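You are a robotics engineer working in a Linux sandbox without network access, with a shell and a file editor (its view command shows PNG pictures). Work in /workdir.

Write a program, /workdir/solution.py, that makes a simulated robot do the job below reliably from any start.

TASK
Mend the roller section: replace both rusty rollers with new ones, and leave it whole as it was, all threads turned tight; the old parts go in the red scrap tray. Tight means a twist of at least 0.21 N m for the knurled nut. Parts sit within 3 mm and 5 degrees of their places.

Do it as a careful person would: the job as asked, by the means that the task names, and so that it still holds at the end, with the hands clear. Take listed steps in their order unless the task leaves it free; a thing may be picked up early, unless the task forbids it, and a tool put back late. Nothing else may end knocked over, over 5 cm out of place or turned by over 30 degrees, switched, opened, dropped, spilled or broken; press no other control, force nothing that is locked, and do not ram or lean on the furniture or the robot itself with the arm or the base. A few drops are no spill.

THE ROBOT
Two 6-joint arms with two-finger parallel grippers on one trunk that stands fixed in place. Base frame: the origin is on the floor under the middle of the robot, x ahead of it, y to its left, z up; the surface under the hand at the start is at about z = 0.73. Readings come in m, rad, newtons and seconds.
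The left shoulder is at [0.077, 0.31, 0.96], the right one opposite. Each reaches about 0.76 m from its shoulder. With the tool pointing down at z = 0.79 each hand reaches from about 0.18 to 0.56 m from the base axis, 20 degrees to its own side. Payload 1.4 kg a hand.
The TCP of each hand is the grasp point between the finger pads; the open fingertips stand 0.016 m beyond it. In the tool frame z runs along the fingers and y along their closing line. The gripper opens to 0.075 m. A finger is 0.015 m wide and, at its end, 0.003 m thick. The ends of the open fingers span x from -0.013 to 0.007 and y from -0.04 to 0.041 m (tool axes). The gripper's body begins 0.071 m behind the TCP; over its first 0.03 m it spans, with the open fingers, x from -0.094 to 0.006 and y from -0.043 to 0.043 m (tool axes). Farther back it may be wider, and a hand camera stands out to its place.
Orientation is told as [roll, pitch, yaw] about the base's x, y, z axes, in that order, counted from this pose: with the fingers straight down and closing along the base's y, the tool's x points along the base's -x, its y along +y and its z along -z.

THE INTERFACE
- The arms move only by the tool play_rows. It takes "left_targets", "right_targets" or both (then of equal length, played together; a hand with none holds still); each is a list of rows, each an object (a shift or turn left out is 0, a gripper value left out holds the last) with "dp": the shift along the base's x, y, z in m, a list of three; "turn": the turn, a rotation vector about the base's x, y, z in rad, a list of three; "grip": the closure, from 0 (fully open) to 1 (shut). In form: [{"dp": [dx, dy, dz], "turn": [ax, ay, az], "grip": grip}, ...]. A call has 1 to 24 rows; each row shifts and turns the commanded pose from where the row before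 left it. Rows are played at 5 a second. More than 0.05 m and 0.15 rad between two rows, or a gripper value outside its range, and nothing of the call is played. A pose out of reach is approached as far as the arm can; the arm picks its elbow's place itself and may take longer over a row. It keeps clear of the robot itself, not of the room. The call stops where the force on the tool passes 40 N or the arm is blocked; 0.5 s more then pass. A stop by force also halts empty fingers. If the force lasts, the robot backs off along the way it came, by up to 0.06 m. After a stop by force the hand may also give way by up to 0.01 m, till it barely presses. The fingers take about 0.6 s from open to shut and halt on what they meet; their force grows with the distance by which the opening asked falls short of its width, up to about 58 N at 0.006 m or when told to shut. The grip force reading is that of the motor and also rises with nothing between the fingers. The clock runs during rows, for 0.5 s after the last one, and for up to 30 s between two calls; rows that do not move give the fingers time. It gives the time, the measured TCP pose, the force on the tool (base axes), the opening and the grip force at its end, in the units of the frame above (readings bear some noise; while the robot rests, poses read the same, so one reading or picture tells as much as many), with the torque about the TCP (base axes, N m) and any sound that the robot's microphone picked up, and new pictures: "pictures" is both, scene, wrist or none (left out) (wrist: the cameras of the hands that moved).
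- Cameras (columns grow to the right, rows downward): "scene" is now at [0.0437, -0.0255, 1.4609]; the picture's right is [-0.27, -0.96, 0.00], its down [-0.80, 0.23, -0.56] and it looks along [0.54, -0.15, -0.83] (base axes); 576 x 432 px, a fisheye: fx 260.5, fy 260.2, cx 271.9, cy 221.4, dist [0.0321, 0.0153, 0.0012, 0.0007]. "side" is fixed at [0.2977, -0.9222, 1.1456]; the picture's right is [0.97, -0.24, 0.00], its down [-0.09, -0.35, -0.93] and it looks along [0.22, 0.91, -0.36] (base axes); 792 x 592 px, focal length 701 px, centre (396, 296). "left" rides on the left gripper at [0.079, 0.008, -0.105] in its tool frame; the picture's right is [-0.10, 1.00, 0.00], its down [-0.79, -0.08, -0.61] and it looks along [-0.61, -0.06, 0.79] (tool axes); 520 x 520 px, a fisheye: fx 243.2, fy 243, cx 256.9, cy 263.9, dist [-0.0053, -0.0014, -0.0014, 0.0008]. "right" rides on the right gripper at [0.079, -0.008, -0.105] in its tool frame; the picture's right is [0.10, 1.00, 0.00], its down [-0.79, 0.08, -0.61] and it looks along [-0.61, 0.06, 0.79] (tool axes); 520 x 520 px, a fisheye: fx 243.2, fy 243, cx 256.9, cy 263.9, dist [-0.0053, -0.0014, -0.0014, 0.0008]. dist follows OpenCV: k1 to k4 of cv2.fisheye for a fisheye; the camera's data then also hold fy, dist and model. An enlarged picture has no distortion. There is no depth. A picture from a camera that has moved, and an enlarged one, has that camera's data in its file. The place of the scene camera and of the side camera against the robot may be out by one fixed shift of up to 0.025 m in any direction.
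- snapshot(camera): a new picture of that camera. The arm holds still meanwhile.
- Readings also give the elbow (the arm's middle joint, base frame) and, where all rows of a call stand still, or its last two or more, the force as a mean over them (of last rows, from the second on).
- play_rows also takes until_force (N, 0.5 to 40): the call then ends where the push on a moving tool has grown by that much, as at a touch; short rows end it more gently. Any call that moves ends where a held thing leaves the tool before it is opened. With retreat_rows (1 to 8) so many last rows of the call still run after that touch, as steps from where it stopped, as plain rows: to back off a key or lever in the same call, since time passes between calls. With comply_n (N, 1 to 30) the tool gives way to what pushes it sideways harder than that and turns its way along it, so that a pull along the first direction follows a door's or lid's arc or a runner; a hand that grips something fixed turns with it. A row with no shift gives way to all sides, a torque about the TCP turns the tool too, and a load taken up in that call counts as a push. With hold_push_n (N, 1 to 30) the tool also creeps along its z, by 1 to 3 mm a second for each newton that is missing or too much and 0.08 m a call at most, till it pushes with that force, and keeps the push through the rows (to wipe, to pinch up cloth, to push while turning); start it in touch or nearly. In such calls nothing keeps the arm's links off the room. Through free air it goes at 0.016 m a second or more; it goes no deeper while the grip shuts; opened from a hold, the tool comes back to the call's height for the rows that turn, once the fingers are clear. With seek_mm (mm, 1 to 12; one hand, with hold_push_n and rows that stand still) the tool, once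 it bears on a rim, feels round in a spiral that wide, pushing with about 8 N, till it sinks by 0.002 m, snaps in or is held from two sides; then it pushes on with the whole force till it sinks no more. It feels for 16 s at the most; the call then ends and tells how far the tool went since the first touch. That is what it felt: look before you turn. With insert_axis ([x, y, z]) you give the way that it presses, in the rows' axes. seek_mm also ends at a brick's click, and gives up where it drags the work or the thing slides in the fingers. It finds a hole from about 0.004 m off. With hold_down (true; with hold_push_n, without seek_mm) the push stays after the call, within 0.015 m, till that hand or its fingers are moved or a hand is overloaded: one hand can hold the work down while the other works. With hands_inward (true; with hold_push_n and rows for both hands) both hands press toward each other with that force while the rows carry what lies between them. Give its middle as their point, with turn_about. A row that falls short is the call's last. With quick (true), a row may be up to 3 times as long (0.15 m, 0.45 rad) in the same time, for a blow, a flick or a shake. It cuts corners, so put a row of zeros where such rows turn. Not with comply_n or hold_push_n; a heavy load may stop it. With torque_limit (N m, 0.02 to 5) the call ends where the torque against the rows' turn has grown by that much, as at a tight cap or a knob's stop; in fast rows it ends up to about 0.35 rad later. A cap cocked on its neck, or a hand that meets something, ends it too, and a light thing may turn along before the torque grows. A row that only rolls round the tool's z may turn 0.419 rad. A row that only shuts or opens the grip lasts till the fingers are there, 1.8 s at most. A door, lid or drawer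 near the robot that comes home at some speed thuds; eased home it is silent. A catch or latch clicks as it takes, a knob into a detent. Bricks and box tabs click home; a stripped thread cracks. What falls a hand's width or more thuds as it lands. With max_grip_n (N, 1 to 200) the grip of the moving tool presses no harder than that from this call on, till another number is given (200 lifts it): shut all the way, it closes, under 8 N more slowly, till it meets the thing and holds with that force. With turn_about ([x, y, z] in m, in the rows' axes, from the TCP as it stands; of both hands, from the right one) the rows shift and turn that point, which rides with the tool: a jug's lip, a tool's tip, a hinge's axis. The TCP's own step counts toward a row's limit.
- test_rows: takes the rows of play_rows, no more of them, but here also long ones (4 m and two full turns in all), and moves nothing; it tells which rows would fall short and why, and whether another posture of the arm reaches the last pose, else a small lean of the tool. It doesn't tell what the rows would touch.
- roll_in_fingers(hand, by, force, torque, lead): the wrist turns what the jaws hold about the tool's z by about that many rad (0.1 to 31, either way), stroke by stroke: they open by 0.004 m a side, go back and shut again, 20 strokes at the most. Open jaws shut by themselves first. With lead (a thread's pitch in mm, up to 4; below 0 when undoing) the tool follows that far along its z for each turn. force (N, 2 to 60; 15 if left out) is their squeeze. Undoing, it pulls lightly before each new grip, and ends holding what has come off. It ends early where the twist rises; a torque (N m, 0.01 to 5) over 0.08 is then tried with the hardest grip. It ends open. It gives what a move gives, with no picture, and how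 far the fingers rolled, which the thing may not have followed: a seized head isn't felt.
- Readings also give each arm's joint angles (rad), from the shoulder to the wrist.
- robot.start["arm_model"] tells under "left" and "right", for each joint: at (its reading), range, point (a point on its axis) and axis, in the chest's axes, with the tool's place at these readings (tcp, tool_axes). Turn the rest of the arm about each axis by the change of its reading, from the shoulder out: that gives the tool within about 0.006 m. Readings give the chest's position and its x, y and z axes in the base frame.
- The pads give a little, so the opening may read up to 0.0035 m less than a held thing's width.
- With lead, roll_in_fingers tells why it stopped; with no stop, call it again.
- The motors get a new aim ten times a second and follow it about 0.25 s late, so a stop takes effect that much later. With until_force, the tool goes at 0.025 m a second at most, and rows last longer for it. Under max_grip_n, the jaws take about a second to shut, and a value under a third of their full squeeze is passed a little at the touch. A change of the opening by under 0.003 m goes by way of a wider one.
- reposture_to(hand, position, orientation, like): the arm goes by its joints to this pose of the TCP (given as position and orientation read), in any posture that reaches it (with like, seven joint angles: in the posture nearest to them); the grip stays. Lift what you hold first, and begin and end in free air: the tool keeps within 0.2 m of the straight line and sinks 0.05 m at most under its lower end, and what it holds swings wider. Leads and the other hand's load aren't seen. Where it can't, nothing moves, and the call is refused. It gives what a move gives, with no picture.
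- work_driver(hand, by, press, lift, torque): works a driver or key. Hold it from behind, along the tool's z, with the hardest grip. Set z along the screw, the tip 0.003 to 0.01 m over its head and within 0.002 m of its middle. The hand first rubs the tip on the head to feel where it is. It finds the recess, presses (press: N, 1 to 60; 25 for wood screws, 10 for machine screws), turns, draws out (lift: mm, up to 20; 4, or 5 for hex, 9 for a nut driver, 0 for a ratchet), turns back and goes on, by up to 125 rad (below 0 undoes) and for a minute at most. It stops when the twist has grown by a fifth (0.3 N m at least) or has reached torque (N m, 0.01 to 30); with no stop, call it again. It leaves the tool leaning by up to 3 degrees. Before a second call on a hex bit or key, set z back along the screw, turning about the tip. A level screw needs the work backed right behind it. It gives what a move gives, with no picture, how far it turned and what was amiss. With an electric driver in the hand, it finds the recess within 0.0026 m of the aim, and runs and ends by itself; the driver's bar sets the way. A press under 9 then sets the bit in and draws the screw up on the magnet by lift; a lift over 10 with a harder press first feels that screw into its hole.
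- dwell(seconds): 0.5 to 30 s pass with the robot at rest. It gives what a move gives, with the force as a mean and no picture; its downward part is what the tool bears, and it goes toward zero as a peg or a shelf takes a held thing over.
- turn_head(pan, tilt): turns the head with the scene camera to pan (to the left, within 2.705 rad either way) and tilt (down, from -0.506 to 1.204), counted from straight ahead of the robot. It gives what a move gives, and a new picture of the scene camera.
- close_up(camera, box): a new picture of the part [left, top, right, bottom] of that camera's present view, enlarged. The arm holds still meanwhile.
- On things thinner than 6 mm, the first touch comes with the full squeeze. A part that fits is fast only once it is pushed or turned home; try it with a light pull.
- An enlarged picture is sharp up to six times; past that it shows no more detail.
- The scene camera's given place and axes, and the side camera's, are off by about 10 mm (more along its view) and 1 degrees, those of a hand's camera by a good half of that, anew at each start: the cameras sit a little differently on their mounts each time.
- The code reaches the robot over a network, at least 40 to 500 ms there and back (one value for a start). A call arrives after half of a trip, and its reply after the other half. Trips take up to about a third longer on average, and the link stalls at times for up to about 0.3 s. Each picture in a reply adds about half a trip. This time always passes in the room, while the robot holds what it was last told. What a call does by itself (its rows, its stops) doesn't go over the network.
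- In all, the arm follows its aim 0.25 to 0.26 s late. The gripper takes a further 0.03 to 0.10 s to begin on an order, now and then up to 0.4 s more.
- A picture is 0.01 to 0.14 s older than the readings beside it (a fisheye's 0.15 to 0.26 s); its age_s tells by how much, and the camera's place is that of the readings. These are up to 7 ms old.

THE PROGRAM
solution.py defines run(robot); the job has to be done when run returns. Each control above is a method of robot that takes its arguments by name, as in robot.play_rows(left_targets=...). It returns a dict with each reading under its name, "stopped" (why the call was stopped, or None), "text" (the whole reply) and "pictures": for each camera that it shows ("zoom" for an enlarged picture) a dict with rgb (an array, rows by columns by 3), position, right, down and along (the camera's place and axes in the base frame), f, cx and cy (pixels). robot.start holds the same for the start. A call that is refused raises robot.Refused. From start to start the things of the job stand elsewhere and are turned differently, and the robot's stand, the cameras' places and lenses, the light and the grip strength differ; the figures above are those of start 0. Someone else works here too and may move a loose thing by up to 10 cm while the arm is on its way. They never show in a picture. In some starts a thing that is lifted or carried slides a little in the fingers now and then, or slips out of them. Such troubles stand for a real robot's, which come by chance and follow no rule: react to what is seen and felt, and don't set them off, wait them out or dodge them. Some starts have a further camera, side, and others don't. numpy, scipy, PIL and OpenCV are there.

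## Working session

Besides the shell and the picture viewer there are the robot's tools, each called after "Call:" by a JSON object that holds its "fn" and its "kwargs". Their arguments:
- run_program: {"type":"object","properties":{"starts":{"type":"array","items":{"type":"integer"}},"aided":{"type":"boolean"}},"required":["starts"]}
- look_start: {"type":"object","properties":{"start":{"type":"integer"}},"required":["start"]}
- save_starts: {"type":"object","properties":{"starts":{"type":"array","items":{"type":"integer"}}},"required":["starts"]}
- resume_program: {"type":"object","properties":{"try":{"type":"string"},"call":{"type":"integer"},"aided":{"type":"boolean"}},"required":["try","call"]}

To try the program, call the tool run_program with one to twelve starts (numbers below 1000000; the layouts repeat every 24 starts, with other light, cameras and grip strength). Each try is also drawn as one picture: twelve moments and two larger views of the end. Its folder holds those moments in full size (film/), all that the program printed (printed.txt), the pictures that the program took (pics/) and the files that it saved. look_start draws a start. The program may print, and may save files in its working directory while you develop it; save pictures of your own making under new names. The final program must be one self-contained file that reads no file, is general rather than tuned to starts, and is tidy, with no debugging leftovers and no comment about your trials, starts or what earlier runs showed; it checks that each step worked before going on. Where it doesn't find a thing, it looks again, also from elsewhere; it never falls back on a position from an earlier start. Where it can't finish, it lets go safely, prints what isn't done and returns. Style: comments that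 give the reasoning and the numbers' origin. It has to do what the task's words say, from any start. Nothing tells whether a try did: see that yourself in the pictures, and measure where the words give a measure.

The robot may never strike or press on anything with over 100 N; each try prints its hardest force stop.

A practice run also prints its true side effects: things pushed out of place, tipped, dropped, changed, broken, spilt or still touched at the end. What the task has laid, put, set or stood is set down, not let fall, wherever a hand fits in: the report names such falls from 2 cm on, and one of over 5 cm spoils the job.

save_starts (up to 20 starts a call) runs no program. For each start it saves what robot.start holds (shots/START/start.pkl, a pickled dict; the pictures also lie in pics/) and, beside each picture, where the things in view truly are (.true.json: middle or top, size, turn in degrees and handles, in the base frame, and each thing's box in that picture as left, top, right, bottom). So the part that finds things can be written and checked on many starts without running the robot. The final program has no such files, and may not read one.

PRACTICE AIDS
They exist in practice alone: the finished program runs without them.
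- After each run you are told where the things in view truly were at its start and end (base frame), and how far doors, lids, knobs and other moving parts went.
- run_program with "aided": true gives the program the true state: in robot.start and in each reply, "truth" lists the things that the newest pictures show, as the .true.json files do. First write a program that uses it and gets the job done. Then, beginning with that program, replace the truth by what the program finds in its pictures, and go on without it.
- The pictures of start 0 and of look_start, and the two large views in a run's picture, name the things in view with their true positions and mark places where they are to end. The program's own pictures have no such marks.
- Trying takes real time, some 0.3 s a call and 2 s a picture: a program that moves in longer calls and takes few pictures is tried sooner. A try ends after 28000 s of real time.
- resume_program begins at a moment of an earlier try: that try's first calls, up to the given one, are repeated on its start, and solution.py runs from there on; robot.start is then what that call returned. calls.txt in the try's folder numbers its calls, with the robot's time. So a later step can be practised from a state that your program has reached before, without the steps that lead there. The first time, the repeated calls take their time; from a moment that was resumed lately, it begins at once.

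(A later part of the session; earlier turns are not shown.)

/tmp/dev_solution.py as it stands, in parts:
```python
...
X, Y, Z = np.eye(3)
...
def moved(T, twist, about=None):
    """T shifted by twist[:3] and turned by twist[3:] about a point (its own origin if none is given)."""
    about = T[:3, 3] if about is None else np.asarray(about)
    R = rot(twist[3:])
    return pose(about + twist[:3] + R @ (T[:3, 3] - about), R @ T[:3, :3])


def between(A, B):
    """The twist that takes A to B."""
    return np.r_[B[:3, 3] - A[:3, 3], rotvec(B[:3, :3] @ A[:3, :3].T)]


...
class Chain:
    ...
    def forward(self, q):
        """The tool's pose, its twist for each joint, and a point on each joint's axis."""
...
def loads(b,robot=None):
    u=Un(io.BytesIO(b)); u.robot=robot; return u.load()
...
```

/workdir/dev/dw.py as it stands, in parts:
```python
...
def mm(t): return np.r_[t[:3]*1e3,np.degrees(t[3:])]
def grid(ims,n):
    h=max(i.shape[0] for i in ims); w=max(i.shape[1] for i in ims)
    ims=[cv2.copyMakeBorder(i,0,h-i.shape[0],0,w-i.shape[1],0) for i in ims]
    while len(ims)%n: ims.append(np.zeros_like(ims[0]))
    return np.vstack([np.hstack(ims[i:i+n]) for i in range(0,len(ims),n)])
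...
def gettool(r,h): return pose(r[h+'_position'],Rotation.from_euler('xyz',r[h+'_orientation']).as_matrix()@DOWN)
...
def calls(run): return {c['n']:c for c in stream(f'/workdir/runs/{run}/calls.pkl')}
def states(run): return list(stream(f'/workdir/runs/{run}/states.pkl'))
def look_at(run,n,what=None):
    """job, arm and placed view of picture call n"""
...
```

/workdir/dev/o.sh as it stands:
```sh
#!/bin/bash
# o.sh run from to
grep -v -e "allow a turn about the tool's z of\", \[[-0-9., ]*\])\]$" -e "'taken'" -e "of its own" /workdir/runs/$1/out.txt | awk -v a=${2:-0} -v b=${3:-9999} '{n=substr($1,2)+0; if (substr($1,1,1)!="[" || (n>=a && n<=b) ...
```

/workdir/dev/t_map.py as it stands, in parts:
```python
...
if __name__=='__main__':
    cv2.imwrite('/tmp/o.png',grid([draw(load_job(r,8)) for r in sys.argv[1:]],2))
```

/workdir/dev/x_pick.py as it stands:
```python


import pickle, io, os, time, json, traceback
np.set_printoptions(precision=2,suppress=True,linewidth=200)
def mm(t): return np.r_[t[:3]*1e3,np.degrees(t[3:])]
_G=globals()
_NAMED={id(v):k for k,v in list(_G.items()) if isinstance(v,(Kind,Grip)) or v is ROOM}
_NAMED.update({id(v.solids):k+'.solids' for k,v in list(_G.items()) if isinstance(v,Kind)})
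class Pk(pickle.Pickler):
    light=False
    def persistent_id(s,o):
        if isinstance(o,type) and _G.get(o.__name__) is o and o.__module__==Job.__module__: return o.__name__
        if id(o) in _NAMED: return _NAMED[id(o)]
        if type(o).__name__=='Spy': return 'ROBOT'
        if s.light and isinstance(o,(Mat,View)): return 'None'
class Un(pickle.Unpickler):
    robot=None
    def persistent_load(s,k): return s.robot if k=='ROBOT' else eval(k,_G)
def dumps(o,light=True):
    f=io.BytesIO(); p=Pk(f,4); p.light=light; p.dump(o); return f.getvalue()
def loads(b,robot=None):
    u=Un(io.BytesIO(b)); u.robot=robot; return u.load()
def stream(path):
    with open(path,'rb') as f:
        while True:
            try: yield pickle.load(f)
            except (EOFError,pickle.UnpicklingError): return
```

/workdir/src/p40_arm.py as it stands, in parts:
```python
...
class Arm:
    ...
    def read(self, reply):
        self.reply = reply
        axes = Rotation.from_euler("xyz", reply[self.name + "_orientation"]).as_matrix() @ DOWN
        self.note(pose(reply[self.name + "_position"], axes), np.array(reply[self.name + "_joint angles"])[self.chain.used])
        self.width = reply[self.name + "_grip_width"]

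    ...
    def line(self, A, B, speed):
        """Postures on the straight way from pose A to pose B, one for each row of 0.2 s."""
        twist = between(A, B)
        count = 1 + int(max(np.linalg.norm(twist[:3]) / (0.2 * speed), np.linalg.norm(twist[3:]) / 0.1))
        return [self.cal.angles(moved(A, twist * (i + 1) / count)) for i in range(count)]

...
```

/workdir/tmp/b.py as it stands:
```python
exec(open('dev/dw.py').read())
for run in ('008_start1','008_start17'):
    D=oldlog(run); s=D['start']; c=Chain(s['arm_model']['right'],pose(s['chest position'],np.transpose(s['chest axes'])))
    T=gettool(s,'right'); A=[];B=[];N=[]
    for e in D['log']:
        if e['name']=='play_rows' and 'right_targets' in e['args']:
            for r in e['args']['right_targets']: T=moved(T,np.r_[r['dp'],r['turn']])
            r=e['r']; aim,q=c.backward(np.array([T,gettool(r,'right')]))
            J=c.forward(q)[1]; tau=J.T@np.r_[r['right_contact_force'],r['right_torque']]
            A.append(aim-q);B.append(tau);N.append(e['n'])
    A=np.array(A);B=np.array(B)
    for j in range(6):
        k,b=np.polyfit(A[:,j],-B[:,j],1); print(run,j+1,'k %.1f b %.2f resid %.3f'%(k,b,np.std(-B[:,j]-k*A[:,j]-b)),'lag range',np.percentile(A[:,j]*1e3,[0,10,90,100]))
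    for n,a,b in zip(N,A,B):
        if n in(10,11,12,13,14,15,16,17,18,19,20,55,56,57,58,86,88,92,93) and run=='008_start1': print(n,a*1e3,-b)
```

```bash
cd /workdir; dev/o.sh 015_start10 344 420 | grep -v -e '^.\{8,14\} look'; echo ...;  dev/o.sh 015_start10 520 660 | grep -v -e '^.\{8,14\} look'
```

```text
[344 874]   locate bar 91 [-93.6  -0.5  58.7  89.8  -0.1] moved [-0.8 -0.7  0.3 -0.  -0.  -0.2] err [-1.4 -0.2 -0.3] yaw 89.8 tilt(true) 0.0
[344 874] STEP 17 screw_on nut cpu 113
[344 874]  turn[l lean10 win225]
[346 880]   locate nut 89 [114.7 280.   15.5  22.2   0.4] moved [ 2.1 -1.4 -0.5 -0.  -0.  -0. ] err [0.5 0.4 5.5] yaw 0.0 tilt(true) 0.0
[351 894]  reach True [-1.7 -0.5  0.7 -0.1  0.2 -0. ]
[355 898]   grasp nut 98 w 28.9 [116.9 281.1  33.   22.1   1. ] slid [-0.1  1.5  0.5 -0.   0.3  0.1] err [-0.1  1.4  5. ] yaw 0.0 tilt(true) 1.0
[357 904]   grasp nut 93 w 28.4 [ 92.9  -1.  102.5  38.2   0. ] slid [-0.5 -0.1  0.2 -0.   0.1  0. ] err [-0.1 -0.7  3.5] yaw 0.0 tilt(true) 0.0
[361 912]   grasp nut 97 w 28.4 [ 92.5  -0.4 104.3  38.1  -0.3] slid [-0.2 -0.   0.2 -0.   0.   0. ] err [0.2 0.7 3.3] yaw 0.0 tilt(true) 0.0
[365 921]   grasp nut 100 w 28.4 [ 93.2   0.1 106.3  38.2  -0.1] slid [-0.2  0.   0.2 -0.   0.   0. ] err [0.2 0.5 3.3] yaw 0.0 tilt(true) 0.0
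[368 928]   grasp nut 100 w 28.4 [ 93.7  -0.2 105.6  38.4  -0. ] slid [-0.1 -0.   0.1 -0.  -0.   0. ] err [0.8 0.2 3.6] yaw 0.0 tilt(true) 0.0
[371 933]  lower True [92.7  0.2 89.2 38.2  0. ] F [3.0, 1.4, 3.9]
[372 933]   grasp nut 83 w 28.4 [93.1  0.2 89.2 38.1  0.1] slid [-0.1 -0.1  0.1 -0.  -0.1  0. ] err [0.1 0.6 3.2] yaw 0.0 tilt(true) 0.0
[373 937]   stroke  5.50 w 28.4 G 51.7 Tz 0.01 F [-7.2, -3.4, 0.4] at [-0.8  4.5  8.3]
[375 943]    ! stopped in row 4 (left hand): the torque grew by the amount asked; the commanded pose is now the measured one [('stopped in row 4 (left hand)', 'the torque grew
[375 943]   stroke STALL 5.50 w 28.4 G 51.8 Tz 0.0 F [-0.2, 0.6, -0.2] at [ 0.2 -0.3  8.4]
[379 949]   pull False 2.7 mm -15 N; 0.8 mm -0 N;
[381 953]    ! stopped in row 9 (left hand): the torque grew by the amount asked; the commanded pose is now the measured one [('stopped in row 9 (left hand)', 'the torque grew
[381 953]   stroke STALL 5.33 w 28.4 G 52.1 Tz -0.06 F [0.5, 1.3, 4.0] at [-0.   1.3  3.3]
[382 955]    !  [('left hand out of reach, approached as far as the arm can', 'row 7 (row 7: joint 6 at its end (1 is at the shoulder); short by 0.006 m and 0.052 rad)')]
[382 955] SETBACK the left arm fell short
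[385 961]  turn[l lean10 win225]
[387 966]   locate nut 93 [ 92.8  -0.3  88.5 -45.7  -0. ] moved [ 0.1 -0.3 -0.1 -0.   0.   0. ] err [-0.2  0.1  3.5] yaw 0.0 tilt(true) 0.0
[393 982]  reach True [-0.7  1.6  0.1 -0.1 -0.2  0.3]
[395 992] SETBACK the fingers lost the nut
[398 998]  turn[l lean10 win225]
[400 1003]   locate nut 86 [ 93.2   0.2  87.6 -45.7  -0. ] moved [-0.1  0.3 -0.1  0.   0.   0. ] err [0.2 0.6 3.6] yaw 0.0 tilt(true) 0.0
[406 1019]  reach True [-1.5 -0.3 -1.4 -0.3  0.2  0.1]
[408 1030]   stroke  3.89 w 28.7 G 51.9 Tz -0.05 F [-6.5, -2.3, 0.1] at [-1.2  5.  11.7]
[410 1036]    ! stopped in row 3 (left hand): the torque grew by the amount asked; the commanded pose is now the measured one [('stopped in row 3 (left hand)', 'the torque gre
[410 1036]   stroke STALL 3.89 w 28.9 G 52.2 Tz -0.05 F [0.3, 0.2, 2.2] at [ 1.2 -1.   7.1]
[412 1039]   stroke  3.87 w 29.0 G 51.8 Tz 0.05 F [2.7, 0.3, 1.5] at [ 1.  -0.4  8. ]
[414 1042]   stroke  3.85 w 29.0 G 51.8 Tz 0.04 F [1.0, 0.2, 7.8] at [ 0.6 -0.7  7.4]
[416 1044]   stroke  3.83 w 29.0 G 52.0 Tz 0.03 F [1.9, -0.2, 3.3] at [ 0.4 -0.4  7.6]
[418 1047]   stroke  3.81 w 29.0 G 52.2 Tz 0.03 F [0.0, 0.1, 6.1] at [-0.1 -0.2  6.9]
[420 1050]   stroke  3.79 w 29.0 G 53.0 Tz 0.03 F [4.0, 0.9, 5.4] at [-0.2 -0.2  7.4]
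...
[520 1200]   stroke  2.37 w 26.9 G 51.9 Tz 0.04 F [5.3, 1.1, 0.7] at [0.4 0.4 2.7]
[522 1202]   stroke  2.35 w 26.9 G 52.0 Tz 0.03 F [2.3, 0.1, 0.7] at [0.1 0.7 2.3]
[524 1205]   stroke  2.33 w 26.9 G 52.0 Tz 0.09 F [0.2, 0.2, -0.1] at [0.1 0.5 2.3]
[526 1207]   stroke  2.31 w 26.9 G 52.3 Tz 0.02 F [2.4, 0.8, 1.7] at [-0.3  0.7  2.4]
[528 1210]   stroke  2.29 w 26.9 G 51.6 Tz 0.04 F [6.7, 2.4, 2.4] at [-0.5  0.4  2.3]
[531 1218]   stroke  1.67 w 27.6 G 51.3 Tz -0.01 F [-4.6, -2.2, 0.4] at [-1.   3.5  4.5]
[533 1226]    ! stopped in row 8 (left hand): the torque grew by the amount asked; the commanded pose is now the measured one [('stopped in row 8 (left hand)', 'the torque gre
[533 1226]   stroke STALL 1.48 w 27.2 G 52.1 Tz -0.07 F [-0.2, 1.2, 3.1] at [-1.6 -0.3  4. ]
[535 1231]   stroke  1.46 w 28.7 G 51.6 Tz 0.09 F [0.7, -0.1, 6.8] at [0.6 0.8 4. ]
[537 1233]   stroke  1.44 w 28.7 G 52.5 Tz 0.05 F [4.7, 1.2, 5.2] at [0.2 0.3 3.5]
[539 1236]   stroke  1.42 w 28.7 G 52.7 Tz 0.04 F [-4.7, -2.2, 2.0] at [0.2 0.6 3.8]
[541 1238]   stroke  1.40 w 28.7 G 52.7 Tz 0.05 F [3.4, 0.0, 4.4] at [-0.   0.6  3.9]
[543 1241]   stroke  1.38 w 28.7 G 51.9 Tz 0.05 F [4.6, 0.8, 9.4] at [-0.3  0.6  3. ]
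[545 1244]   stroke  1.36 w 28.7 G 51.9 Tz 0.07 F [3.4, 0.3, 4.3] at [-0.4  0.7  3.6]
[547 1246]   stroke  1.34 w 28.7 G 52.1 Tz 0.04 F [-2.6, -1.0, 3.0] at [-0.3  0.6  3.4]
[550 1257]   stroke  0.71 w 28.3 G 51.7 Tz -0.07 F [-4.6, -2.5, 1.3] at [-1.2  2.7  3.8]
[551 1261]    ! stopped in row 16 (left hand): the arm was blocked (hand on something outside); the commanded pose is now the measured one [('stopped in row 16 (left hand)', '
[551 1261] SETBACK stopped in row 16 (left hand): the arm was blocked (hand on something outside); the comman
[554 1267]  turn[l lean10 win225]
[556 1269]   locate nut 90 [ 93.1   0.2  83.1 -45.7  -0. ] moved [-0.   0.2  0.2 -0.   0.   0. ] err [0.1 0.5 3.1] yaw 0.0 tilt(true) 0.0
[559 1278]  reach True [ 0.8  0.9 -0.3 -0.  -0.2  0.2]
[562 1291]   stroke  0.29 w 26.9 G 52.1 Tz 0.03 F [-5.0, -3.4, -0.5] at [-0.5  4.8  9.2]
[564 1297]    ! stopped in row 4 (left hand): the torque grew by the amount asked; the commanded pose is now the measured one [('stopped in row 4 (left hand)', 'the torque gre
[564 1297]   stroke STALL 0.29 w 28.0 G 51.9 Tz -0.03 F [-1.3, -1.2, 2.0] at [ 1.6 -1.7  5.1]
[566 1301]   stroke  0.27 w 27.8 G 51.9 Tz 0.03 F [4.4, 1.0, 2.2] at [ 1.4 -1.2  1.1]
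[568 1303]   stroke  0.25 w 27.8 G 51.5 Tz 0.11 F [-8.0, -3.1, -1.4] at [ 1.6 -1.5  1.3]
[570 1306]   stroke  0.22 w 27.8 G 52.4 Tz 0.04 F [4.3, 1.2, 4.0] at [ 0.5 -1.3  0.5]
[572 1309]   stroke  0.20 w 27.8 G 51.3 Tz 0.07 F [0.3, 0.2, 1.5] at [ 0.4 -1.4  1. ]
[574 1311]   stroke  0.18 w 27.8 G 51.1 Tz 0.07 F [3.6, 2.5, 4.1] at [-0.4 -1.3  0.7]
[576 1314]   stroke  0.16 w 27.8 G 51.8 Tz 0.09 F [5.4, 0.4, 6.2] at [-0.6 -1.5  0.6]
[578 1316]   stroke  0.14 w 27.7 G 51.1 Tz 0.08 F [-2.5, -1.9, -0.9] at [-0.6 -1.3  0.8]
[581 1324]    ! stopped in row 12 (left hand): the torque grew by the amount asked; the commanded pose is now the measured one [('stopped in row 12 (left hand)', 'the torque g
[581 1324]   stroke STALL -0.03 w 26.8 G 51.6 Tz -0.19 F [0.8, -0.2, 0.7] at [-1.   0.2  2.9]
[583 1328]   stroke  -0.05 w 29.0 G 52.3 Tz 0.14 F [4.9, 0.3, 2.0] at [ 1.1 -0.3  3.3]
[585 1331]   stroke  -0.06 w 29.0 G 52.0 Tz 0.29 F [-6.1, -2.8, 0.2] at [ 1.4 -0.8  3. ]
[587 1334]   stroke  -0.08 w 28.8 G 51.8 Tz 0.3 F [3.7, 1.0, 7.6] at [ 0.5 -0.6  2.6]
[589 1336]   stroke  -0.09 w 28.4 G 52.7 Tz 0.27 F [4.0, 0.6, 8.6] at [-0.  -0.   2.4]
[591 1339]   stroke  -0.11 w 27.9 G 52.1 Tz 0.04 F [3.3, 1.9, 8.3] at [-0.1 -2.   2.1]
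[593 1341]   stroke  -0.13 w 26.9 G 51.9 Tz 0.43 F [2.9, -1.4, 5.7] at [-0.3 -1.5  2.3]
[595 1344]   stroke  -0.14 w 26.9 G 51.6 Tz 0.53 F [4.0, -0.3, 8.4] at [-1.  -1.6  1.8]
[598 1349]    ! stopped in row 6 (left hand): the torque grew by the amount asked; the commanded pose is now the measured one [('stopped in row 6 (left hand)', 'the torque gre
[598 1349]   stroke STALL -0.16 w 27.0 G 51.9 Tz -0.46 F [-0.7, 0.8, 0.4] at [-0.   0.4  3.3]
[599 1351]    !  [('left hand out of reach, approached as far as the arm can', 'row 4 (row 4: joint 6 at its end (1 is at the shoulder); short by 0.001 m and 0.07 rad)')]
[599 1351] SETBACK the left arm fell short
[601 1356]  turn[l lean10 win225]
[603 1361]   locate nut 91 [ 92.9  -0.2  82.5 -45.7  -0. ] moved [ 0.1 -0.2  0.5  0.   0.   0. ] err [-0.1  0.1  4.5] yaw 0.0 tilt(true) 0.0
[605 1367] SETBACK the fingers did not get around the nut
[607 1371]  turn[l lean10 win225]
[609 1374]   locate nut 87 [ 93.1   0.1  82.3 -45.7  -0. ] moved [-0.1  0.3 -0.2  0.   0.  -0. ] err [0.1 0.4 4.3] yaw 0.0 tilt(true) 0.0
[613 1385] SETBACK the fingers did not get around the nut
[615 1389]  turn[l lean10 win225]
[617 1392]   locate nut 94 [ 93.1   0.   82.9 -45.7  -0. ] moved [ 0.1  0.   0.6 -0.  -0.   0. ] err [0.1 0.4 4.9] yaw 0.0 tilt(true) 0.0
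[622 1406]  reach True [-1.   0.  -2.  -0.  -0.1 -0. ]
[624 1412]    ! stopped in row 10 (left hand): the torque grew by the amount asked; the commanded pose is now the measured one [('stopped in row 10 (left hand)', 'the torque g
[624 1412] SETBACK the fingers lost the nut
[628 1419]  turn[l lean10 win225]
[630 1423]   locate nut 95 [ 92.9  -0.1  82.9 -45.7  -0. ] moved [ 0.1 -0.1  0.1  0.   0.   0. ] err [-0.   0.2  4.9] yaw 0.0 tilt(true) 0.0
[634 1434] SETBACK the fingers did not get around the nut
[636 1439]  turn[l lean10 win225]
[638 1441]   locate nut 89 [ 93.1   0.   82.6 -45.7  -0. ] moved [-0.   0.2 -0.2  0.   0.   0. ] err [0.1 0.4 4.6] yaw 0.0 tilt(true) 0.0
[642 1452] SETBACK the fingers did not get around the nut
[644 1457]  turn[l lean10 win225]
[646 1459]   locate nut 87 [ 93.3   0.2  82.7 -45.7  -0. ] moved [-0.   0.2  0.1  0.   0.  -0. ] err [0.3 0.6 4.7] yaw 0.0 tilt(true) 0.0
[652 1476]  reach True [-1.3  1.5  0.1 -0.1 -0.1  0.2]
[655 1487] SETBACK the fingers lost the nut
[655 1487] GIVEUP screw the nuts tight the fingers lost the nut
```

```bash
cd /workdir; cat /tmp/b.py; python3 - <<'E'
exec(open('/workdir/dev/dw.py').read())
C=calls('015_start10')
for n in list(range(380,396))+list(range(580,606))+[623,624,653,654,655]:
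    c=C[n]; r=c['r']
    if 'left_position' not in r: continue
    rows=c['args'].get('left_targets',[])
    print(n,c['name'][:4],len(rows),'t%.1f'%r['time'],np.array(r['left_position'])*1e3,np.array(r['left_joint angles'])[[0,1,3,4,5,6]],'w%.1f'%(r['left_grip_width']*1e3),'Tz',r['left_torque'][2],r['left_contact_force'],(r['stopped'] or '')[:18])
print(C[598]['r']['text'][:600]); print(C[599]['r']['text'][:900])
E
```

```text
exec(open('/workdir/dev/dw.py').read())
run,h,a,b=sys.argv[1],sys.argv[2],int(sys.argv[3]),int(sys.argv[4])
C=calls(run); S_=states(run); st=[s for s in S_ if s['n']<a][-1]; job=loads(st['job']); arm=[x for x in job.arms if x.name==h][0]
T=arm.chain.forward(arm.aim)[0]; print('straight',arm.chain.straight,'lead',(arm.lead*1e3).round(0).tolist())
for n in range(st['n']+1,b+1):
    c=C[n]; r=c['r']
    if c['name']!='play_rows' or h+'_targets' not in c['args']: continue
    rows=c['args'][h+'_targets']; Ts=[]
    for x in rows: T=moved(T,np.r_[x['dp'],x['turn']]); Ts.append(T)
    qa=arm.chain.backward(np.array(Ts)); q=np.array(r[h+'_joint angles'])[[0,1,3,4,5,6]]
    if n>=a: print(n,len(rows),'t %.1f'%r['time'],'q',q.round(3).tolist(),'aim-q',((qa[-1]-q)*1e3).round(0).astype(int).tolist(),'minJ3 %.2f'%qa[:,2].min(),((T[:3,3]-r[h+'_position'])*1e3).round(0),r[h+'_contact_force'])
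380 play 5 t950.4 [522.  463.3 827.6] [-0.38  0.97  0.99  1.24  1.69  1.98] w52.3 Tz -0.03 [2.4, 1.6, -0.4] 
381 play 20 t952.8 [519.9 460.1 827.1] [-0.38  0.96  1.    1.06  1.65  0.92] w28.4 Tz -0.06 [0.5, 1.3, 4.0] stopped in row 9 (
382 play 8 t955.0 [522.4 466.5 832.3] [-0.39  0.96  0.98  1.26  1.69  2.01] w52.8 Tz -0.05 [-4.4, -1.1, -0.7] 
383 dwel 0 t956.2 [522.  466.7 832.2] [-0.39  0.96  0.98  1.26  1.69  2.04] w52.8 Tz -0.05 [-5.5, -2.4, -0.3] 
384 dwel 0 t957.4 [522.  466.7 832.2] [-0.39  0.96  0.98  1.26  1.69  2.04] w52.8 Tz -0.05 [-5.7, -1.7, 0.2] 
385 play 13 t960.8 [471.4 448.4 871.7] [-0.4   0.72  1.26  1.26  1.67  2.02] w52.8 Tz 0.02 [-2.0, -0.1, -0.2] 
386 play 21 t966.0 [512.6 460.5 884.6] [-0.37  0.89  0.91  1.15  1.5   0.02] w52.8 Tz 0.0 [-0.5, -0.4, 0.6] 
388 play 9 t969.3 [508.  459.9 883.7] [-0.37  0.88  0.94  1.14  1.5   0.03] w52.8 Tz 0.05 [0.5, 0.3, 0.9] 
389 play 9 t971.9 [508.1 458.4 881.4] [-0.36  0.87  0.95  1.13  1.51  0.03] w52.8 Tz 0.06 [-2.0, -0.7, -0.2] 
390 play 9 t974.4 [507.2 458.4 879.7] [-0.36  0.88  0.95  1.13  1.51  0.03] w52.8 Tz 0.03 [0.7, -0.9, 0.8] 
391 play 10 t977.2 [515.8 460.2 830.9] [-0.36  0.95  1.02  0.99  1.51  0.03] w52.8 Tz 0.07 [-1.7, -1.4, 0.8] 
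392 play 9 t979.7 [514.7 461.2 832.4] [-0.36  0.94  1.02  1.    1.51  0.04] w52.8 Tz 0.05 [0.4, 0.3, 1.7] 
393 play 9 t982.3 [513.9 458.6 829.4] [-0.36  0.94  1.03  0.99  1.51  0.04] w52.8 Tz 0.04 [0.5, 0.9, 1.2] 
394 play 12 t985.5 [526.2 460.  837.1] [-0.37  0.95  0.98  1.25  1.7   1.98] w52.8 Tz -0.04 [-5.1, -2.5, 0.3] 
395 play 20 t991.5 [512.8 475.5 836.5] [-0.35  0.98  0.93  1.32  1.39 -1.92] w25.0 Tz -0.02 [-4.3, -0.8, -0.4] 
580 play 8 t1320.1 [522.6 463.7 826.6] [-0.38  0.97  0.99  1.23  1.7   1.97] w51.7 Tz -0.04 [-6.1, -3.0, 0.5] 
581 play 24 t1324.0 [518.8 457.6 826.5] [-0.37  0.94  1.05  1.02  1.65  0.89] w26.8 Tz -0.19 [0.8, -0.2, 0.7] stopped in row 12 
582 play 9 t1326.5 [522.  462.8 826.4] [-0.38  0.96  1.01  1.22  1.7   1.98] w51.7 Tz -0.04 [-4.5, -2.2, -0.2] 
583 play 6 t1328.5 [523.3 463.5 826.6] [-0.38  0.95  1.02  1.19  1.71  1.86] w29.0 Tz 0.14 [4.9, 0.3, 2.0] 
584 dwel 0 t1329.7 [523.3 463.5 826.6] [-0.38  0.95  1.02  1.19  1.71  1.86] w29.0 Tz 0.16 [4.0, 0.9, 2.5] 
585 play 3 t1331.1 [523.5 462.2 826. ] [-0.38  0.96  1.01  1.18  1.71  1.75] w29.0 Tz 0.29 [-6.1, -2.8, 0.2] 
586 dwel 0 t1332.3 [523.5 462.1 826. ] [-0.38  0.96  1.01  1.18  1.71  1.75] w29.0 Tz 0.22 [-6.3, -3.9, 0.3] 
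587 play 3 t1333.7 [522.6 461.6 825.6] [-0.38  0.96  1.02  1.16  1.7   1.65] w28.8 Tz 0.3 [3.7, 1.0, 7.6] 
588 dwel 0 t1334.9 [522.6 461.6 825.7] [-0.38  0.96  1.02  1.16  1.7   1.64] w28.8 Tz 0.23 [3.6, 1.4, 7.9] 
589 play 3 t1336.2 [521.9 461.6 825.9] [-0.38  0.96  1.02  1.14  1.7   1.53] w28.4 Tz 0.27 [4.0, 0.6, 8.6] 
590 dwel 0 t1337.5 [521.9 461.6 825.9] [-0.38  0.96  1.02  1.14  1.7   1.53] w28.4 Tz 0.24 [4.3, -0.5, 9.3] 
591 play 3 t1338.8 [521.7 458.6 826. ] [-0.38  0.95  1.03  1.11  1.68  1.41] w27.9 Tz 0.04 [3.3, 1.9, 8.3] 
592 dwel 0 t1340.0 [521.7 458.6 826. ] [-0.38  0.95  1.03  1.11  1.68  1.41] w27.9 Tz 0.04 [4.4, 1.3, 8.2] 
593 play 3 t1341.3 [521.3 458.5 826.2] [-0.38  0.95  1.03  1.1   1.68  1.32] w26.9 Tz 0.43 [2.9, -1.4, 5.7] 
594 dwel 0 t1342.6 [521.3 458.5 826.2] [-0.38  0.95  1.03  1.1   1.68  1.31] w26.9 Tz 0.35 [0.7, -1.3, 5.4] 
595 play 3 t1343.9 [520.3 457.8 825.7] [-0.38  0.95  1.03  1.09  1.67  1.24] w26.9 Tz 0.53 [4.0, -0.3, 8.4] 
596 dwel 0 t1345.2 [520.3 457.8 825.7] [-0.38  0.95  1.03  1.09  1.67  1.23] w26.9 Tz 0.44 [3.5, 0.0, 8.7] 
597 play 7 t1347.4 [523.2 465.8 826.6] [-0.38  0.97  1.    1.23  1.7   1.98] w51.8 Tz -0.03 [-5.4, -2.1, -0.1] 
598 play 24 t1349.3 [522.4 463.7 826.9] [-0.38  0.95  1.02  1.19  1.7   1.82] w27.0 Tz -0.46 [-0.7, 0.8, 0.4] stopped in row 6 (
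599 play 5 t1350.9 [521.4 465.7 825.7] [-0.38  0.96  1.    1.24  1.7   2.01] w52.1 Tz -0.04 [-6.5, -2.8, -0.4] 
600 dwel 0 t1352.1 [521.3 466.  825.8] [-0.38  0.97  1.    1.24  1.7   2.04] w52.1 Tz -0.04 [-5.8, -1.3, 0.2] 
601 play 13 t1355.5 [469.4 447.9 861.4] [-0.39  0.71  1.31  1.21  1.69  2.02] w52.1 Tz 0.02 [-0.5, 0.2, 1.1] 
602 play 21 t1360.6 [511.2 462.7 881.6] [-0.36  0.91  0.9   1.16  1.52  0.02] w52.1 Tz 0.02 [-4.7, -2.2, -0.6] 
604 play 9 t1364.0 [508.1 456.7 874.3] [-0.36  0.9   0.94  1.14  1.51  0.04] w52.1 Tz 0.06 [1.2, -0.4, 0.5] 
605 play 10 t1366.8 [518.6 460.3 832.4] [-0.36  0.95  1.    1.    1.51  0.04] w52.1 Tz 0.03 [0.0, -0.3, 2.0] 
623 play 12 t1408.7 [525.7 462.7 832. ] [-0.38  0.96  0.99  1.23  1.68  1.97] w52.1 Tz -0.01 [-3.6, -1.5, 0.4] 
624 play 24 t1412.1 [522.  442.1 833.5] [-0.37  0.93  1.04  1.09  1.61  1.2 ] w0.0 Tz -0.04 [-0.5, -0.2, 1.1] stopped in row 10 
653 play 12 t1478.8 [531.4 462.9 841.1] [-0.37  0.97  0.94  1.27  1.7   1.98] w52.0 Tz -0.04 [-4.1, -1.2, 0.2] 
654 play 24 t1484.4 [520.9 462.4 837.4] [-0.34  0.98  0.93  1.11  1.37 -0.78] w0.1 Tz 0.02 [-6.1, -3.1, -1.4] 
655 play 11 t1487.3 [520.9 472.9 838.1] [-0.34  0.99  0.9   1.31  1.38 -1.93] w0.1 Tz 0.04 [-5.9, -1.9, 0.4] 
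time: 1349.3
left_position: [0.5224, 0.4637, 0.8269]
left_orientation: [-0.014, -0.135, 2.2]
left_contact_force: [-0.7, 0.8, 0.4]
left_torque: [0.02, 0.01, -0.46]
left_grip_width: 0.027
left_gripper_force: 51.9
left_joint angles: [-0.38, 0.953, 0.0, 1.021, 1.187, 1.703, 1.82]
left_elbow: [0.2789, 0.3894, 1.113]
right_position: [0.1276, -0.6255, 1.0068]
right_orientation: [0.047, -0.338, -1.318]
right_contact_force: [-0.5, -0.1, 0.1]
right_torque: [0.03, 0.01, -0.01]
right_grip_width: 0.0748
right_gripper_force: 0.1
right_joint angles: [-1.393, 0.091, 0.0, 1.62, 1.096, 1.499, -0.07]
right_elbow
time: 1350.9
left_position: [0.5214, 0.4657, 0.8257]
left_orientation: [0.002, -0.141, 2.393]
left_contact_force: [-6.5, -2.8, -0.4]
left_torque: [0.02, -0.01, -0.04]
left_grip_width: 0.0521
left_gripper_force: 0.2
left_joint angles: [-0.382, 0.965, 0.0, 1.004, 1.236, 1.698, 2.014]
left_elbow: [0.2794, 0.3872, 1.1093]
left hand out of reach, approached as far as the arm can: row 4 (row 4: joint 6 at its end (1 is at the shoulder); short by 0.001 m and 0.07 rad)
right_position: [0.1276, -0.6255, 1.0068]
right_orientation: [0.047, -0.338, -1.318]
right_contact_force: [0.1, -0.2, -0.7]
right_torque: [0.02, -0.01, 0.03]
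right_grip_width: 0.0748
right_gripper_force: 0.1
right_joint angles: [-1.393, 0.091, 0.0, 1.62, 1.096, 1.499, -0.07]
right_elbow: [0.0684, -0.3431, 1.2209]
left joints allow a turn about the tool's z of: [0.873, 0.0]
chest position: [-0.0, 0.0, 0.96]
chest axes: [[1.0, 0.0, 
```

```bash
cd /workdir; dev/o.sh 015_start0 50 85 | grep -v -e '^.\{8,14\} look' | cut -c1-150;  dev/o.sh 015_start4 130 175 | grep -v -e '^.\{8,14\} look' | cut -c1-150; head -7 runs/015_start0/out.txt
```

```text
[53 162]   pull False 0.7 mm -18 N; -0.2 mm 0 N;
[55 170]   stroke  7.29 w 28.0 G 57.7 Tz -0.03 F [3.5, 3.1, 0.4] at [ 0.8 -0.2  6.8]
[58 174]   pull True 21.3 mm -2 N;
[59 174]   grasp nut 100 w 28.0 [-91.    0.8 111.1 -29.8   0.7] slid [-0.1  0.  -1.  -0.  -0.3 -0. ] err [-0.  -0.2  3.1] yaw 0.0 tilt(true) 0.0
[62 181]   grasp nut 100 w 28.0 [-149.  -160.1   27.3   14.4   -0.7] slid [ 0.4  0.1 -0.4 -0.  -0.  -0. ] err [-0.  -0.1  3.3] yaw 0.0 tilt(true) 1.0
[64 184]   grasp nut 100 w 28.0 [-146.6 -160.3   31.1   14.5   -0.2] slid [ 0.1 -0.  -0.3 -0.  -0.   0. ] err [-0.6  0.7  3.1] yaw 0.0 tilt(true) 1.0
[67 189] SETBACK the nut did not go down into its place
[67 189]  lower failed [-144.7 -159.8   24.2   15.2    0.2] F [-2.2, -1.1, 16.7]
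[71 195]   grasp nut 100 w 28.0 [-146.1 -159.9   28.9   15.1   -0. ] slid [ 0.1 -0.  -0.1 -0.   0.   0. ] err [-0.1  0.1  3.9] yaw 0.0 tilt(true) 1.0
[74 200] SETBACK the nut did not go down into its place
[74 200]  lower failed [-145.4 -159.8   24.1   15.2   -0.1] F [-4.3, -1.1, 16.0]
[78 206]   grasp nut 100 w 28.0 [-144.3 -159.1   30.    15.1   -0.1] slid [ 0.1 -0.  -0.1 -0.   0.   0. ] err [-0.3 -1.1  4. ] yaw 0.0 tilt(true) 0.0
[81 212] SETBACK the nut did not go down into its place
[81 212]  lower failed [-144.1 -158.8   25.    15.2   -0.2] F [-2.9, -1.6, 16.9]
[85 218]   grasp nut 91 w 28.0 [-147.1 -158.8   31.1   15.2    0.2] slid [ 0.  0. -0. -0.  0. -0.] err [-0.1 -0.8  4.1] yaw 0.0 tilt(true) 0.0
[130 332]   grasp bar 93 w 16.0 [-93.7   0.3  99.7 -89.9  -0.1] slid [-1.3  0.2  0.1 -0.1  0.1 -0.1] err [ 0.3  1.3 -0.3] yaw -89.9 tilt(true) 0.0
[132 335]   grasp bar 96 w 16.0 [-151.1  -17.    49.7  -89.8   -0.1] slid [-0.1 -0.   0.1  0.   0.   0. ] err [-0.1  0.  -0.3] yaw -89.8 tilt(true) 0.
[135 342]  lower True [-150.5  -15.3    8.8   90.    -0. ] F [-2.5, -2.1, 3.5]
[138 345]   locate bar 97 [-149.8  -16.3    8.6  -89.9    0.1] moved [ 0.6 -1.  -0.2  0.1  0.   0.1] err [ 0.2 -0.3 -0.4] yaw -89.9 tilt(true) 0.0
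[138 345] STEP 10 park bar cpu 46
[138 345]  plan bar[r off-0 p12 t18]
[143 370] SETBACK the fingers did not get around the bar
[145 375]  plan bar[r off-0 p12 t18]
[151 397] SETBACK the fingers did not get around the bar
[153 402]  plan bar[r off-0 p12 t18]
[157 421] SETBACK the fingers did not get around the bar
[159 426]  plan bar[r off-0 p12 t18]
[165 450] SETBACK the fingers did not get around the bar
[167 454]  plan bar[r off-0 p12 t18]
[172 475] SETBACK the fingers did not get around the bar
[174 480]  plan bar[r off-0 p12 t18]
[0 0] STEP 0 survey cpu 0
[8 12]  frame [499.23 -92.99 730.  ] 0.0 leaflet [array([172.5, -95. ,  -0. ,   3. ,  -0. ])]
[8 12]    scrap tray [ -30.5 -334.8   -0.    -0.    -0. ] 
[8 12]    cradle [ 26.1 291.1   0.3 -35.    0. ] 
[8 12]    new roller [ 26.2 453.7  20.    0.6  -0.7] err [0.2 0.7 0. ] yaw 0.6 tilt(true) 0.0
[8 12]    new roller [  7.7 264.5  28.  -34.7   0.5] err [0.7 0.5 0. ] yaw 0.3 tilt(true) 0.0
[8 12] STEP 1 calibrate cpu 12
```

View /workdir/runs/015_start0/film.png

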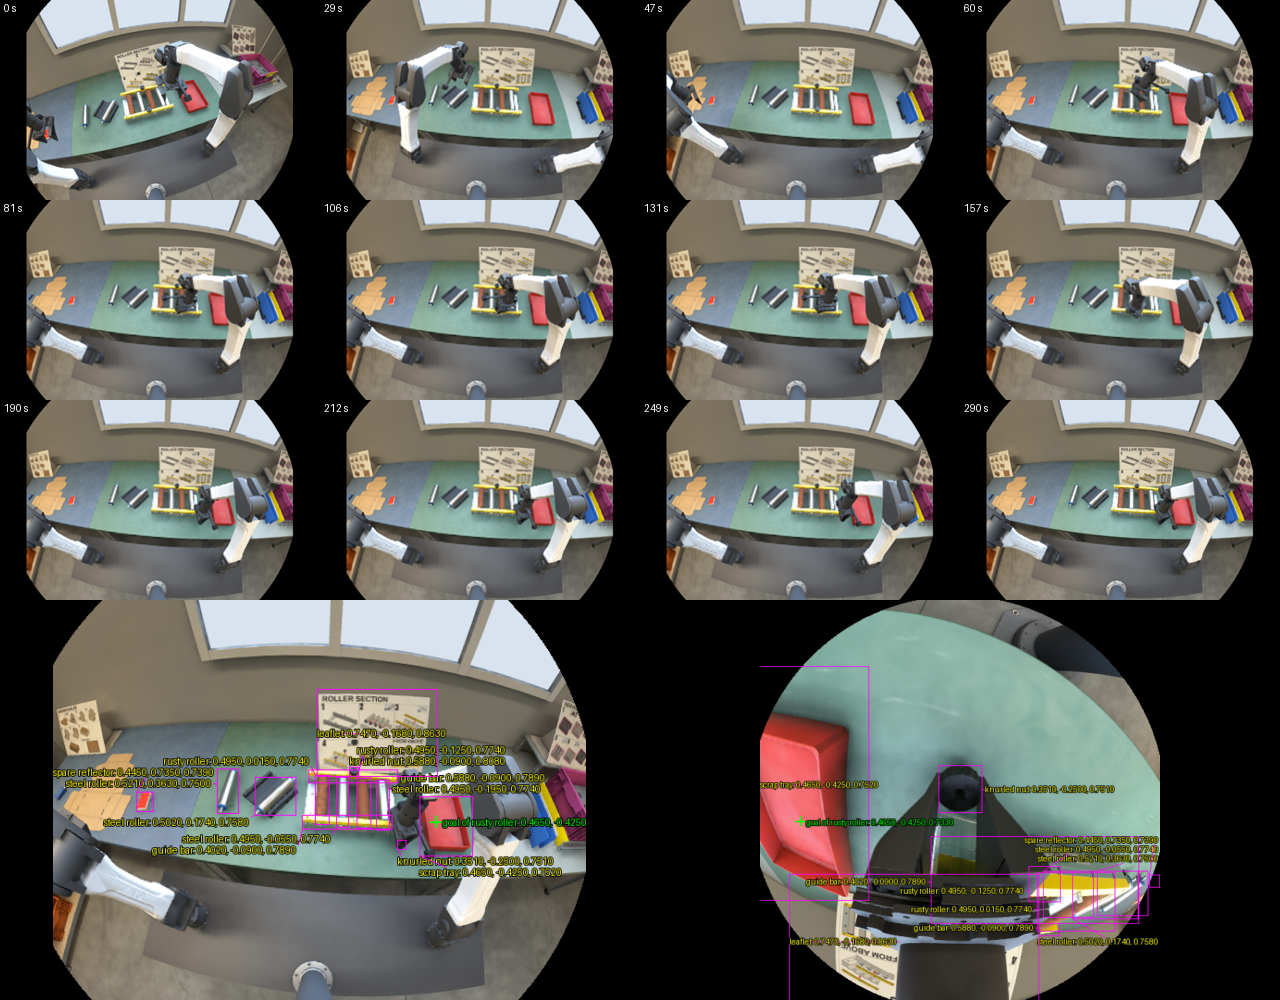

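```bash
cd /workdir; dev/o.sh 015_start4 139 152 | cut -c1-150; python3 /tmp/b.py 015_start4 right 141 152; python3 - <<'E'
exec(open('/workdir/dev/dw.py').read())
job,arm,v=look_at('015_start4',141) if calls('015_start4')[141]['name']=='snapshot' else look_at('015_start4',140)
print(arm.chain.range.T, arm.chain.limits)
E
```

```text
[141 364]   look r placed 0.91 [ 0.6 -1.5 -0.6 -0.2  0.  -0.3]
[143 370] SETBACK the fingers did not get around the bar
[145 375]  plan bar[r off-0 p12 t18]
[147 386]   look r placed 0.91 [ 0.3  1.1  0.2 -0.  -0.   0.1]
[151 397] SETBACK the fingers did not get around the bar
straight 0.24025481392600856 lead [[1.0, -32.0, 7.0, -17.0, -14.0, -3.0], [14.0, 8.0, 23.0, -10.0, 9.0, 14.0]]
142 9 t 367.3 q [0.136, 1.093, 0.78, 0.981, 1.403, 1.763] aim-q [-1, -12, 60, -39, -12, -9] minJ3 0.82 [-5.  0. -9.] [2.0, 0.5, 0.5]
143 10 t 370.1 q [0.157, 1.237, 0.644, 0.951, 1.407, 1.772] aim-q [11, -6, 54, -53, 14, 13] minJ3 0.70 [ -1.   4. -11.] [-5.4, -0.9, 0.4]
145 15 t 375.1 q [0.14, 0.874, 1.107, 0.831, 1.401, 1.756] aim-q [-1, 7, 44, -34, -11, -6] minJ3 0.75 [ -6.   1. -15.] [0.9, 1.0, 1.9]
146 7 t 386.2 q [0.134, 1.072, 0.805, 0.969, 1.401, 1.758] aim-q [0, 4, 27, -20, 3, 2] minJ3 0.83 [ -3.  -1. -10.] [-7.7, -1.1, -0.2]
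148 9 t 389.6 q [0.136, 1.07, 0.803, 0.96, 1.408, 1.759] aim-q [-3, 7, 53, -36, -13, -8] minJ3 0.82 [ -7.  -1. -18.] [-0.3, 0.5, 1.8]
149 9 t 392.2 q [0.134, 1.08, 0.794, 0.963, 1.407, 1.759] aim-q [-3, -1, 71, -41, -13, -9] minJ3 0.82 [ -8.  -1. -19.] [-2.2, -0.4, 1.3]
150 9 t 394.7 q [0.131, 1.079, 0.829, 0.953, 1.405, 1.756] aim-q [-1, -4, 44, -34, -10, -7] minJ3 0.83 [-4.  0. -9.] [1.8, 1.1, 0.4]
151 9 t 397.2 q [0.155, 1.222, 0.681, 0.925, 1.41, 1.777] aim-q [12, 7, 35, -39, 12, 11] minJ3 0.72 [ -2.   5. -13.] [-7.4, -0.8, 1.2]
[[-2.58 -1.54  0.03 -1.54  0.03 -2.06]
 [ 3.02  2.06  3.05  1.54  3.11  2.06]] [[-2.57 -1.53  0.39 -1.53  0.04 -2.05]
 [ 3.01  2.05  3.04  1.53  3.1   2.05]]
```

```bash
cd /workdir; grep '!' runs/015_start4/out.txt | cut -c1-200 | head; python3 - <<'E'
exec(open('/workdir/dev/dw.py').read())
for run in ('015_start4','015_start1','015_start10'):
  print(run); last=-99
  for s in states(run):
    if s['what']=='look' and s['n']>last+(12 if run[-1]=='4' else 60):
        job=loads(s['job']); a=[x for x in job.arms if x.name==s['arm']][0]; last=s['n']
        print(s['n'],a.name[0],a.aim_known,(a.lead*1e3).round(0).astype(int).tolist())
E
```

```text
015_start4
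11 l True [[-6, -19, -13, -12, -14, -13], [4, 19, 13, 14, 14, 15]]
24 r True [[-6, -20, -29, -10, -12, -7], [7, 29, 12, 15, 13, 7]]
56 r True [[-7, -27, -29, -12, -14, -12], [5, 25, 10, 15, 13, 7]]
70 r True [[2, -29, -21, -20, -13, -7], [11, 14, 23, 9, 10, 7]]
85 r True [[-1, -42, 4, -26, -13, -9], [13, 11, 30, -11, 13, 5]]
99 r True [[0, -44, 0, -21, -10, 0], [12, 12, 33, -9, 11, 5]]
113 r True [[-1, -45, -1, -20, -13, -1], [13, 16, 32, -8, 12, 4]]
129 r True [[-2, -41, 2, -16, -14, -1], [12, 16, 27, -5, 9, 11]]
146 r True [[-1, -32, 24, -35, -12, -8], [14, 3, 39, -17, 9, 14]]
160 r True [[-1, -32, 30, -31, -10, -9], [12, 10, 41, -18, 9, 11]]
175 r True [[0, -32, 23, -24, -9, -10], [12, 9, 51, -21, 9, 12]]
190 r True [[-2, -32, 16, -24, -14, -9], [12, 12, 45, -11, 9, 12]]
207 r True [[-3, -32, 26, -22, -12, -12], [12, 7, 39, -13, 9, 11]]
015_start1
10 l True [[-5, -22, -18, -13, -14, -12], [0, 23, 12, 14, 14, 15]]
98 r True [[-6, -34, -14, -13, -14, -7], [6, 19, 15, 7, 14, 7]]
159 r True [[-10, -25, -38, -9, -18, -20], [-9, 28, 5, 10, 10, -4]]
220 r True [[-23, -27, 3, -30, -15, -27], [-8, 14, 4, 2, 9, 0]]
287 r True [[-20, -19, -5, 4, -22, -25], [-12, 39, -16, 12, 9, -3]]
354 r True [[-27, -27, -23, -14, -11, -35], [-13, 0, 20, 16, 14, -11]]
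416 r True [[-16, -25, -24, 0, -20, -29], [-14, 20, -3, 19, 13, -12]]
479 r True [[-19, -25, -40, 8, -20, -27], [-14, 30, -16, 21, 13, -12]]
015_start10
10 r True [[-7, -20, -20, -5, -14, -13], [1, 28, 10, 14, 14, 15]]
73 l True [[-2, -24, -26, 5, -10, -6], [7, 28, -2, 8, 14, 2]]
134 l True [[-6, -23, -32, 0, -16, -7], [8, 33, -9, 19, 14, 0]]
195 l True [[-8, -22, 9, -14, -17, -18], [9, 37, 7, -7, 13, 8]]
257 l True [[-10, -31, -17, -6, -22, -14], [8, 24, 6, 6, 13, 6]]
323 l True [[-14, -27, -32, 1, -10, -19], [-3, 21, 1, 20, 10, -6]]
386 l True [[-14, -23, -32, -10, -8, -13], [0, 24, -4, 17, 10, -3]]
555 l True [[-2, -23, -16, -23, 0, -13], [0, 15, 24, 9, 19, -3]]
616 l True [[-4, -23, 10, -67, -12, -17], [0, -18, 75, -8, 19, -3]]
```

```bash
cd /workdir; cat > /tmp/drift.py <<'E'
exec(open('/workdir/dev/dw.py').read())
import matplotlib; matplotlib.use('Agg'); import matplotlib.pyplot as plt
fig,ax=plt.subplots(3,2,figsize=(16,10))
for k,(run,h) in enumerate((('015_start1','right'),('015_start4','right'),('015_start10','left'))):
    C=calls(run); job=loads(states(run)[0]['job']); arm=[x for x in job.arms if x.name==h][0]
    T=arm.chain.forward(arm.chain.at)[0]; out=[]
    for n in sorted(C):
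        c=C[n]; r=c['r']
        if c['name']!='play_rows' or h+'_targets' not in c['args']: continue
        if r['stopped']: break
        for x in c['args'][h+'_targets']: T=moved(T,np.r_[x['dp'],x['turn']])
        out.append([n,*mm(between(gettool(r,h),T)),len(c['args'][h+'_targets']),c['args']['quick']])
    o=np.array(out)
    for i in range(3):
        ax[k,0].plot(o[:,0],o[:,1+i],'.-',lw=.4,label='xyz'[i]); ax[k,1].plot(o[:,0],o[:,4+i],'.-',lw=.4)
    ax[k,0].set_ylim(-30,30); ax[k,0].grid(); ax[k,1].set_ylim(-4,4); ax[k,1].grid(); ax[k,0].legend()
plt.tight_layout(); plt.savefig('/tmp/o.png',dpi=80)
E
python3 /tmp/drift.py
```

```text
Traceback (most recent call last):
  File "/tmp/drift.py", line 2, in <module>
    import matplotlib; matplotlib.use('Agg'); import matplotlib.pyplot as plt
    ^^^^^^^^^^^^^^^^^
ModuleNotFoundError: No module named 'matplotlib'
```

```bash
cd /workdir; cat > /tmp/drift.py <<'E'
exec(open('/workdir/dev/dw.py').read())
ims=[]
def plot(x,Y,lim):
    im=np.full((300,800,3),255,np.uint8)
    for g in np.linspace(-lim,lim,7): cv2.line(im,(0,int(150-g/lim*150)),(800,int(150-g/lim*150)),(200,200,200))
    for g in range(0,400,50): cv2.line(im,(g*2,0),(g*2,300),(200,200,200))
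    for y,col in zip(Y.T,((0,0,255),(0,160,0),(255,0,0))):
        for a,b in zip(x,y): cv2.circle(im,(int(a*2),int(np.clip(150-b/lim*150,0,299))),2,col,-1)
    return im
for k,(run,h) in enumerate((('015_start1','right'),('015_start4','right'),('015_start10','left'))):
    C=calls(run); job=loads(states(run)[0]['job']); arm=[x for x in job.arms if x.name==h][0]
    T=arm.chain.forward(arm.chain.at)[0]; out=[]
    for n in sorted(C):
        c=C[n]; r=c['r']
        if c['name']!='play_rows' or h+'_targets' not in c['args']: continue
        if r['stopped']: break
        for x in c['args'][h+'_targets']: T=moved(T,np.r_[x['dp'],x['turn']])
        out.append([n,*mm(between(gettool(r,h),T)),len(c['args'][h+'_targets']),c['args']['quick']])
    o=np.array(out); ims+=[plot(o[:,0],o[:,1:4],30),plot(o[:,0],o[:,4:7],3)]
cv2.imwrite('/tmp/o.png',grid(ims,2))
E
python3 /tmp/drift.py
```

```text
(no output)
```

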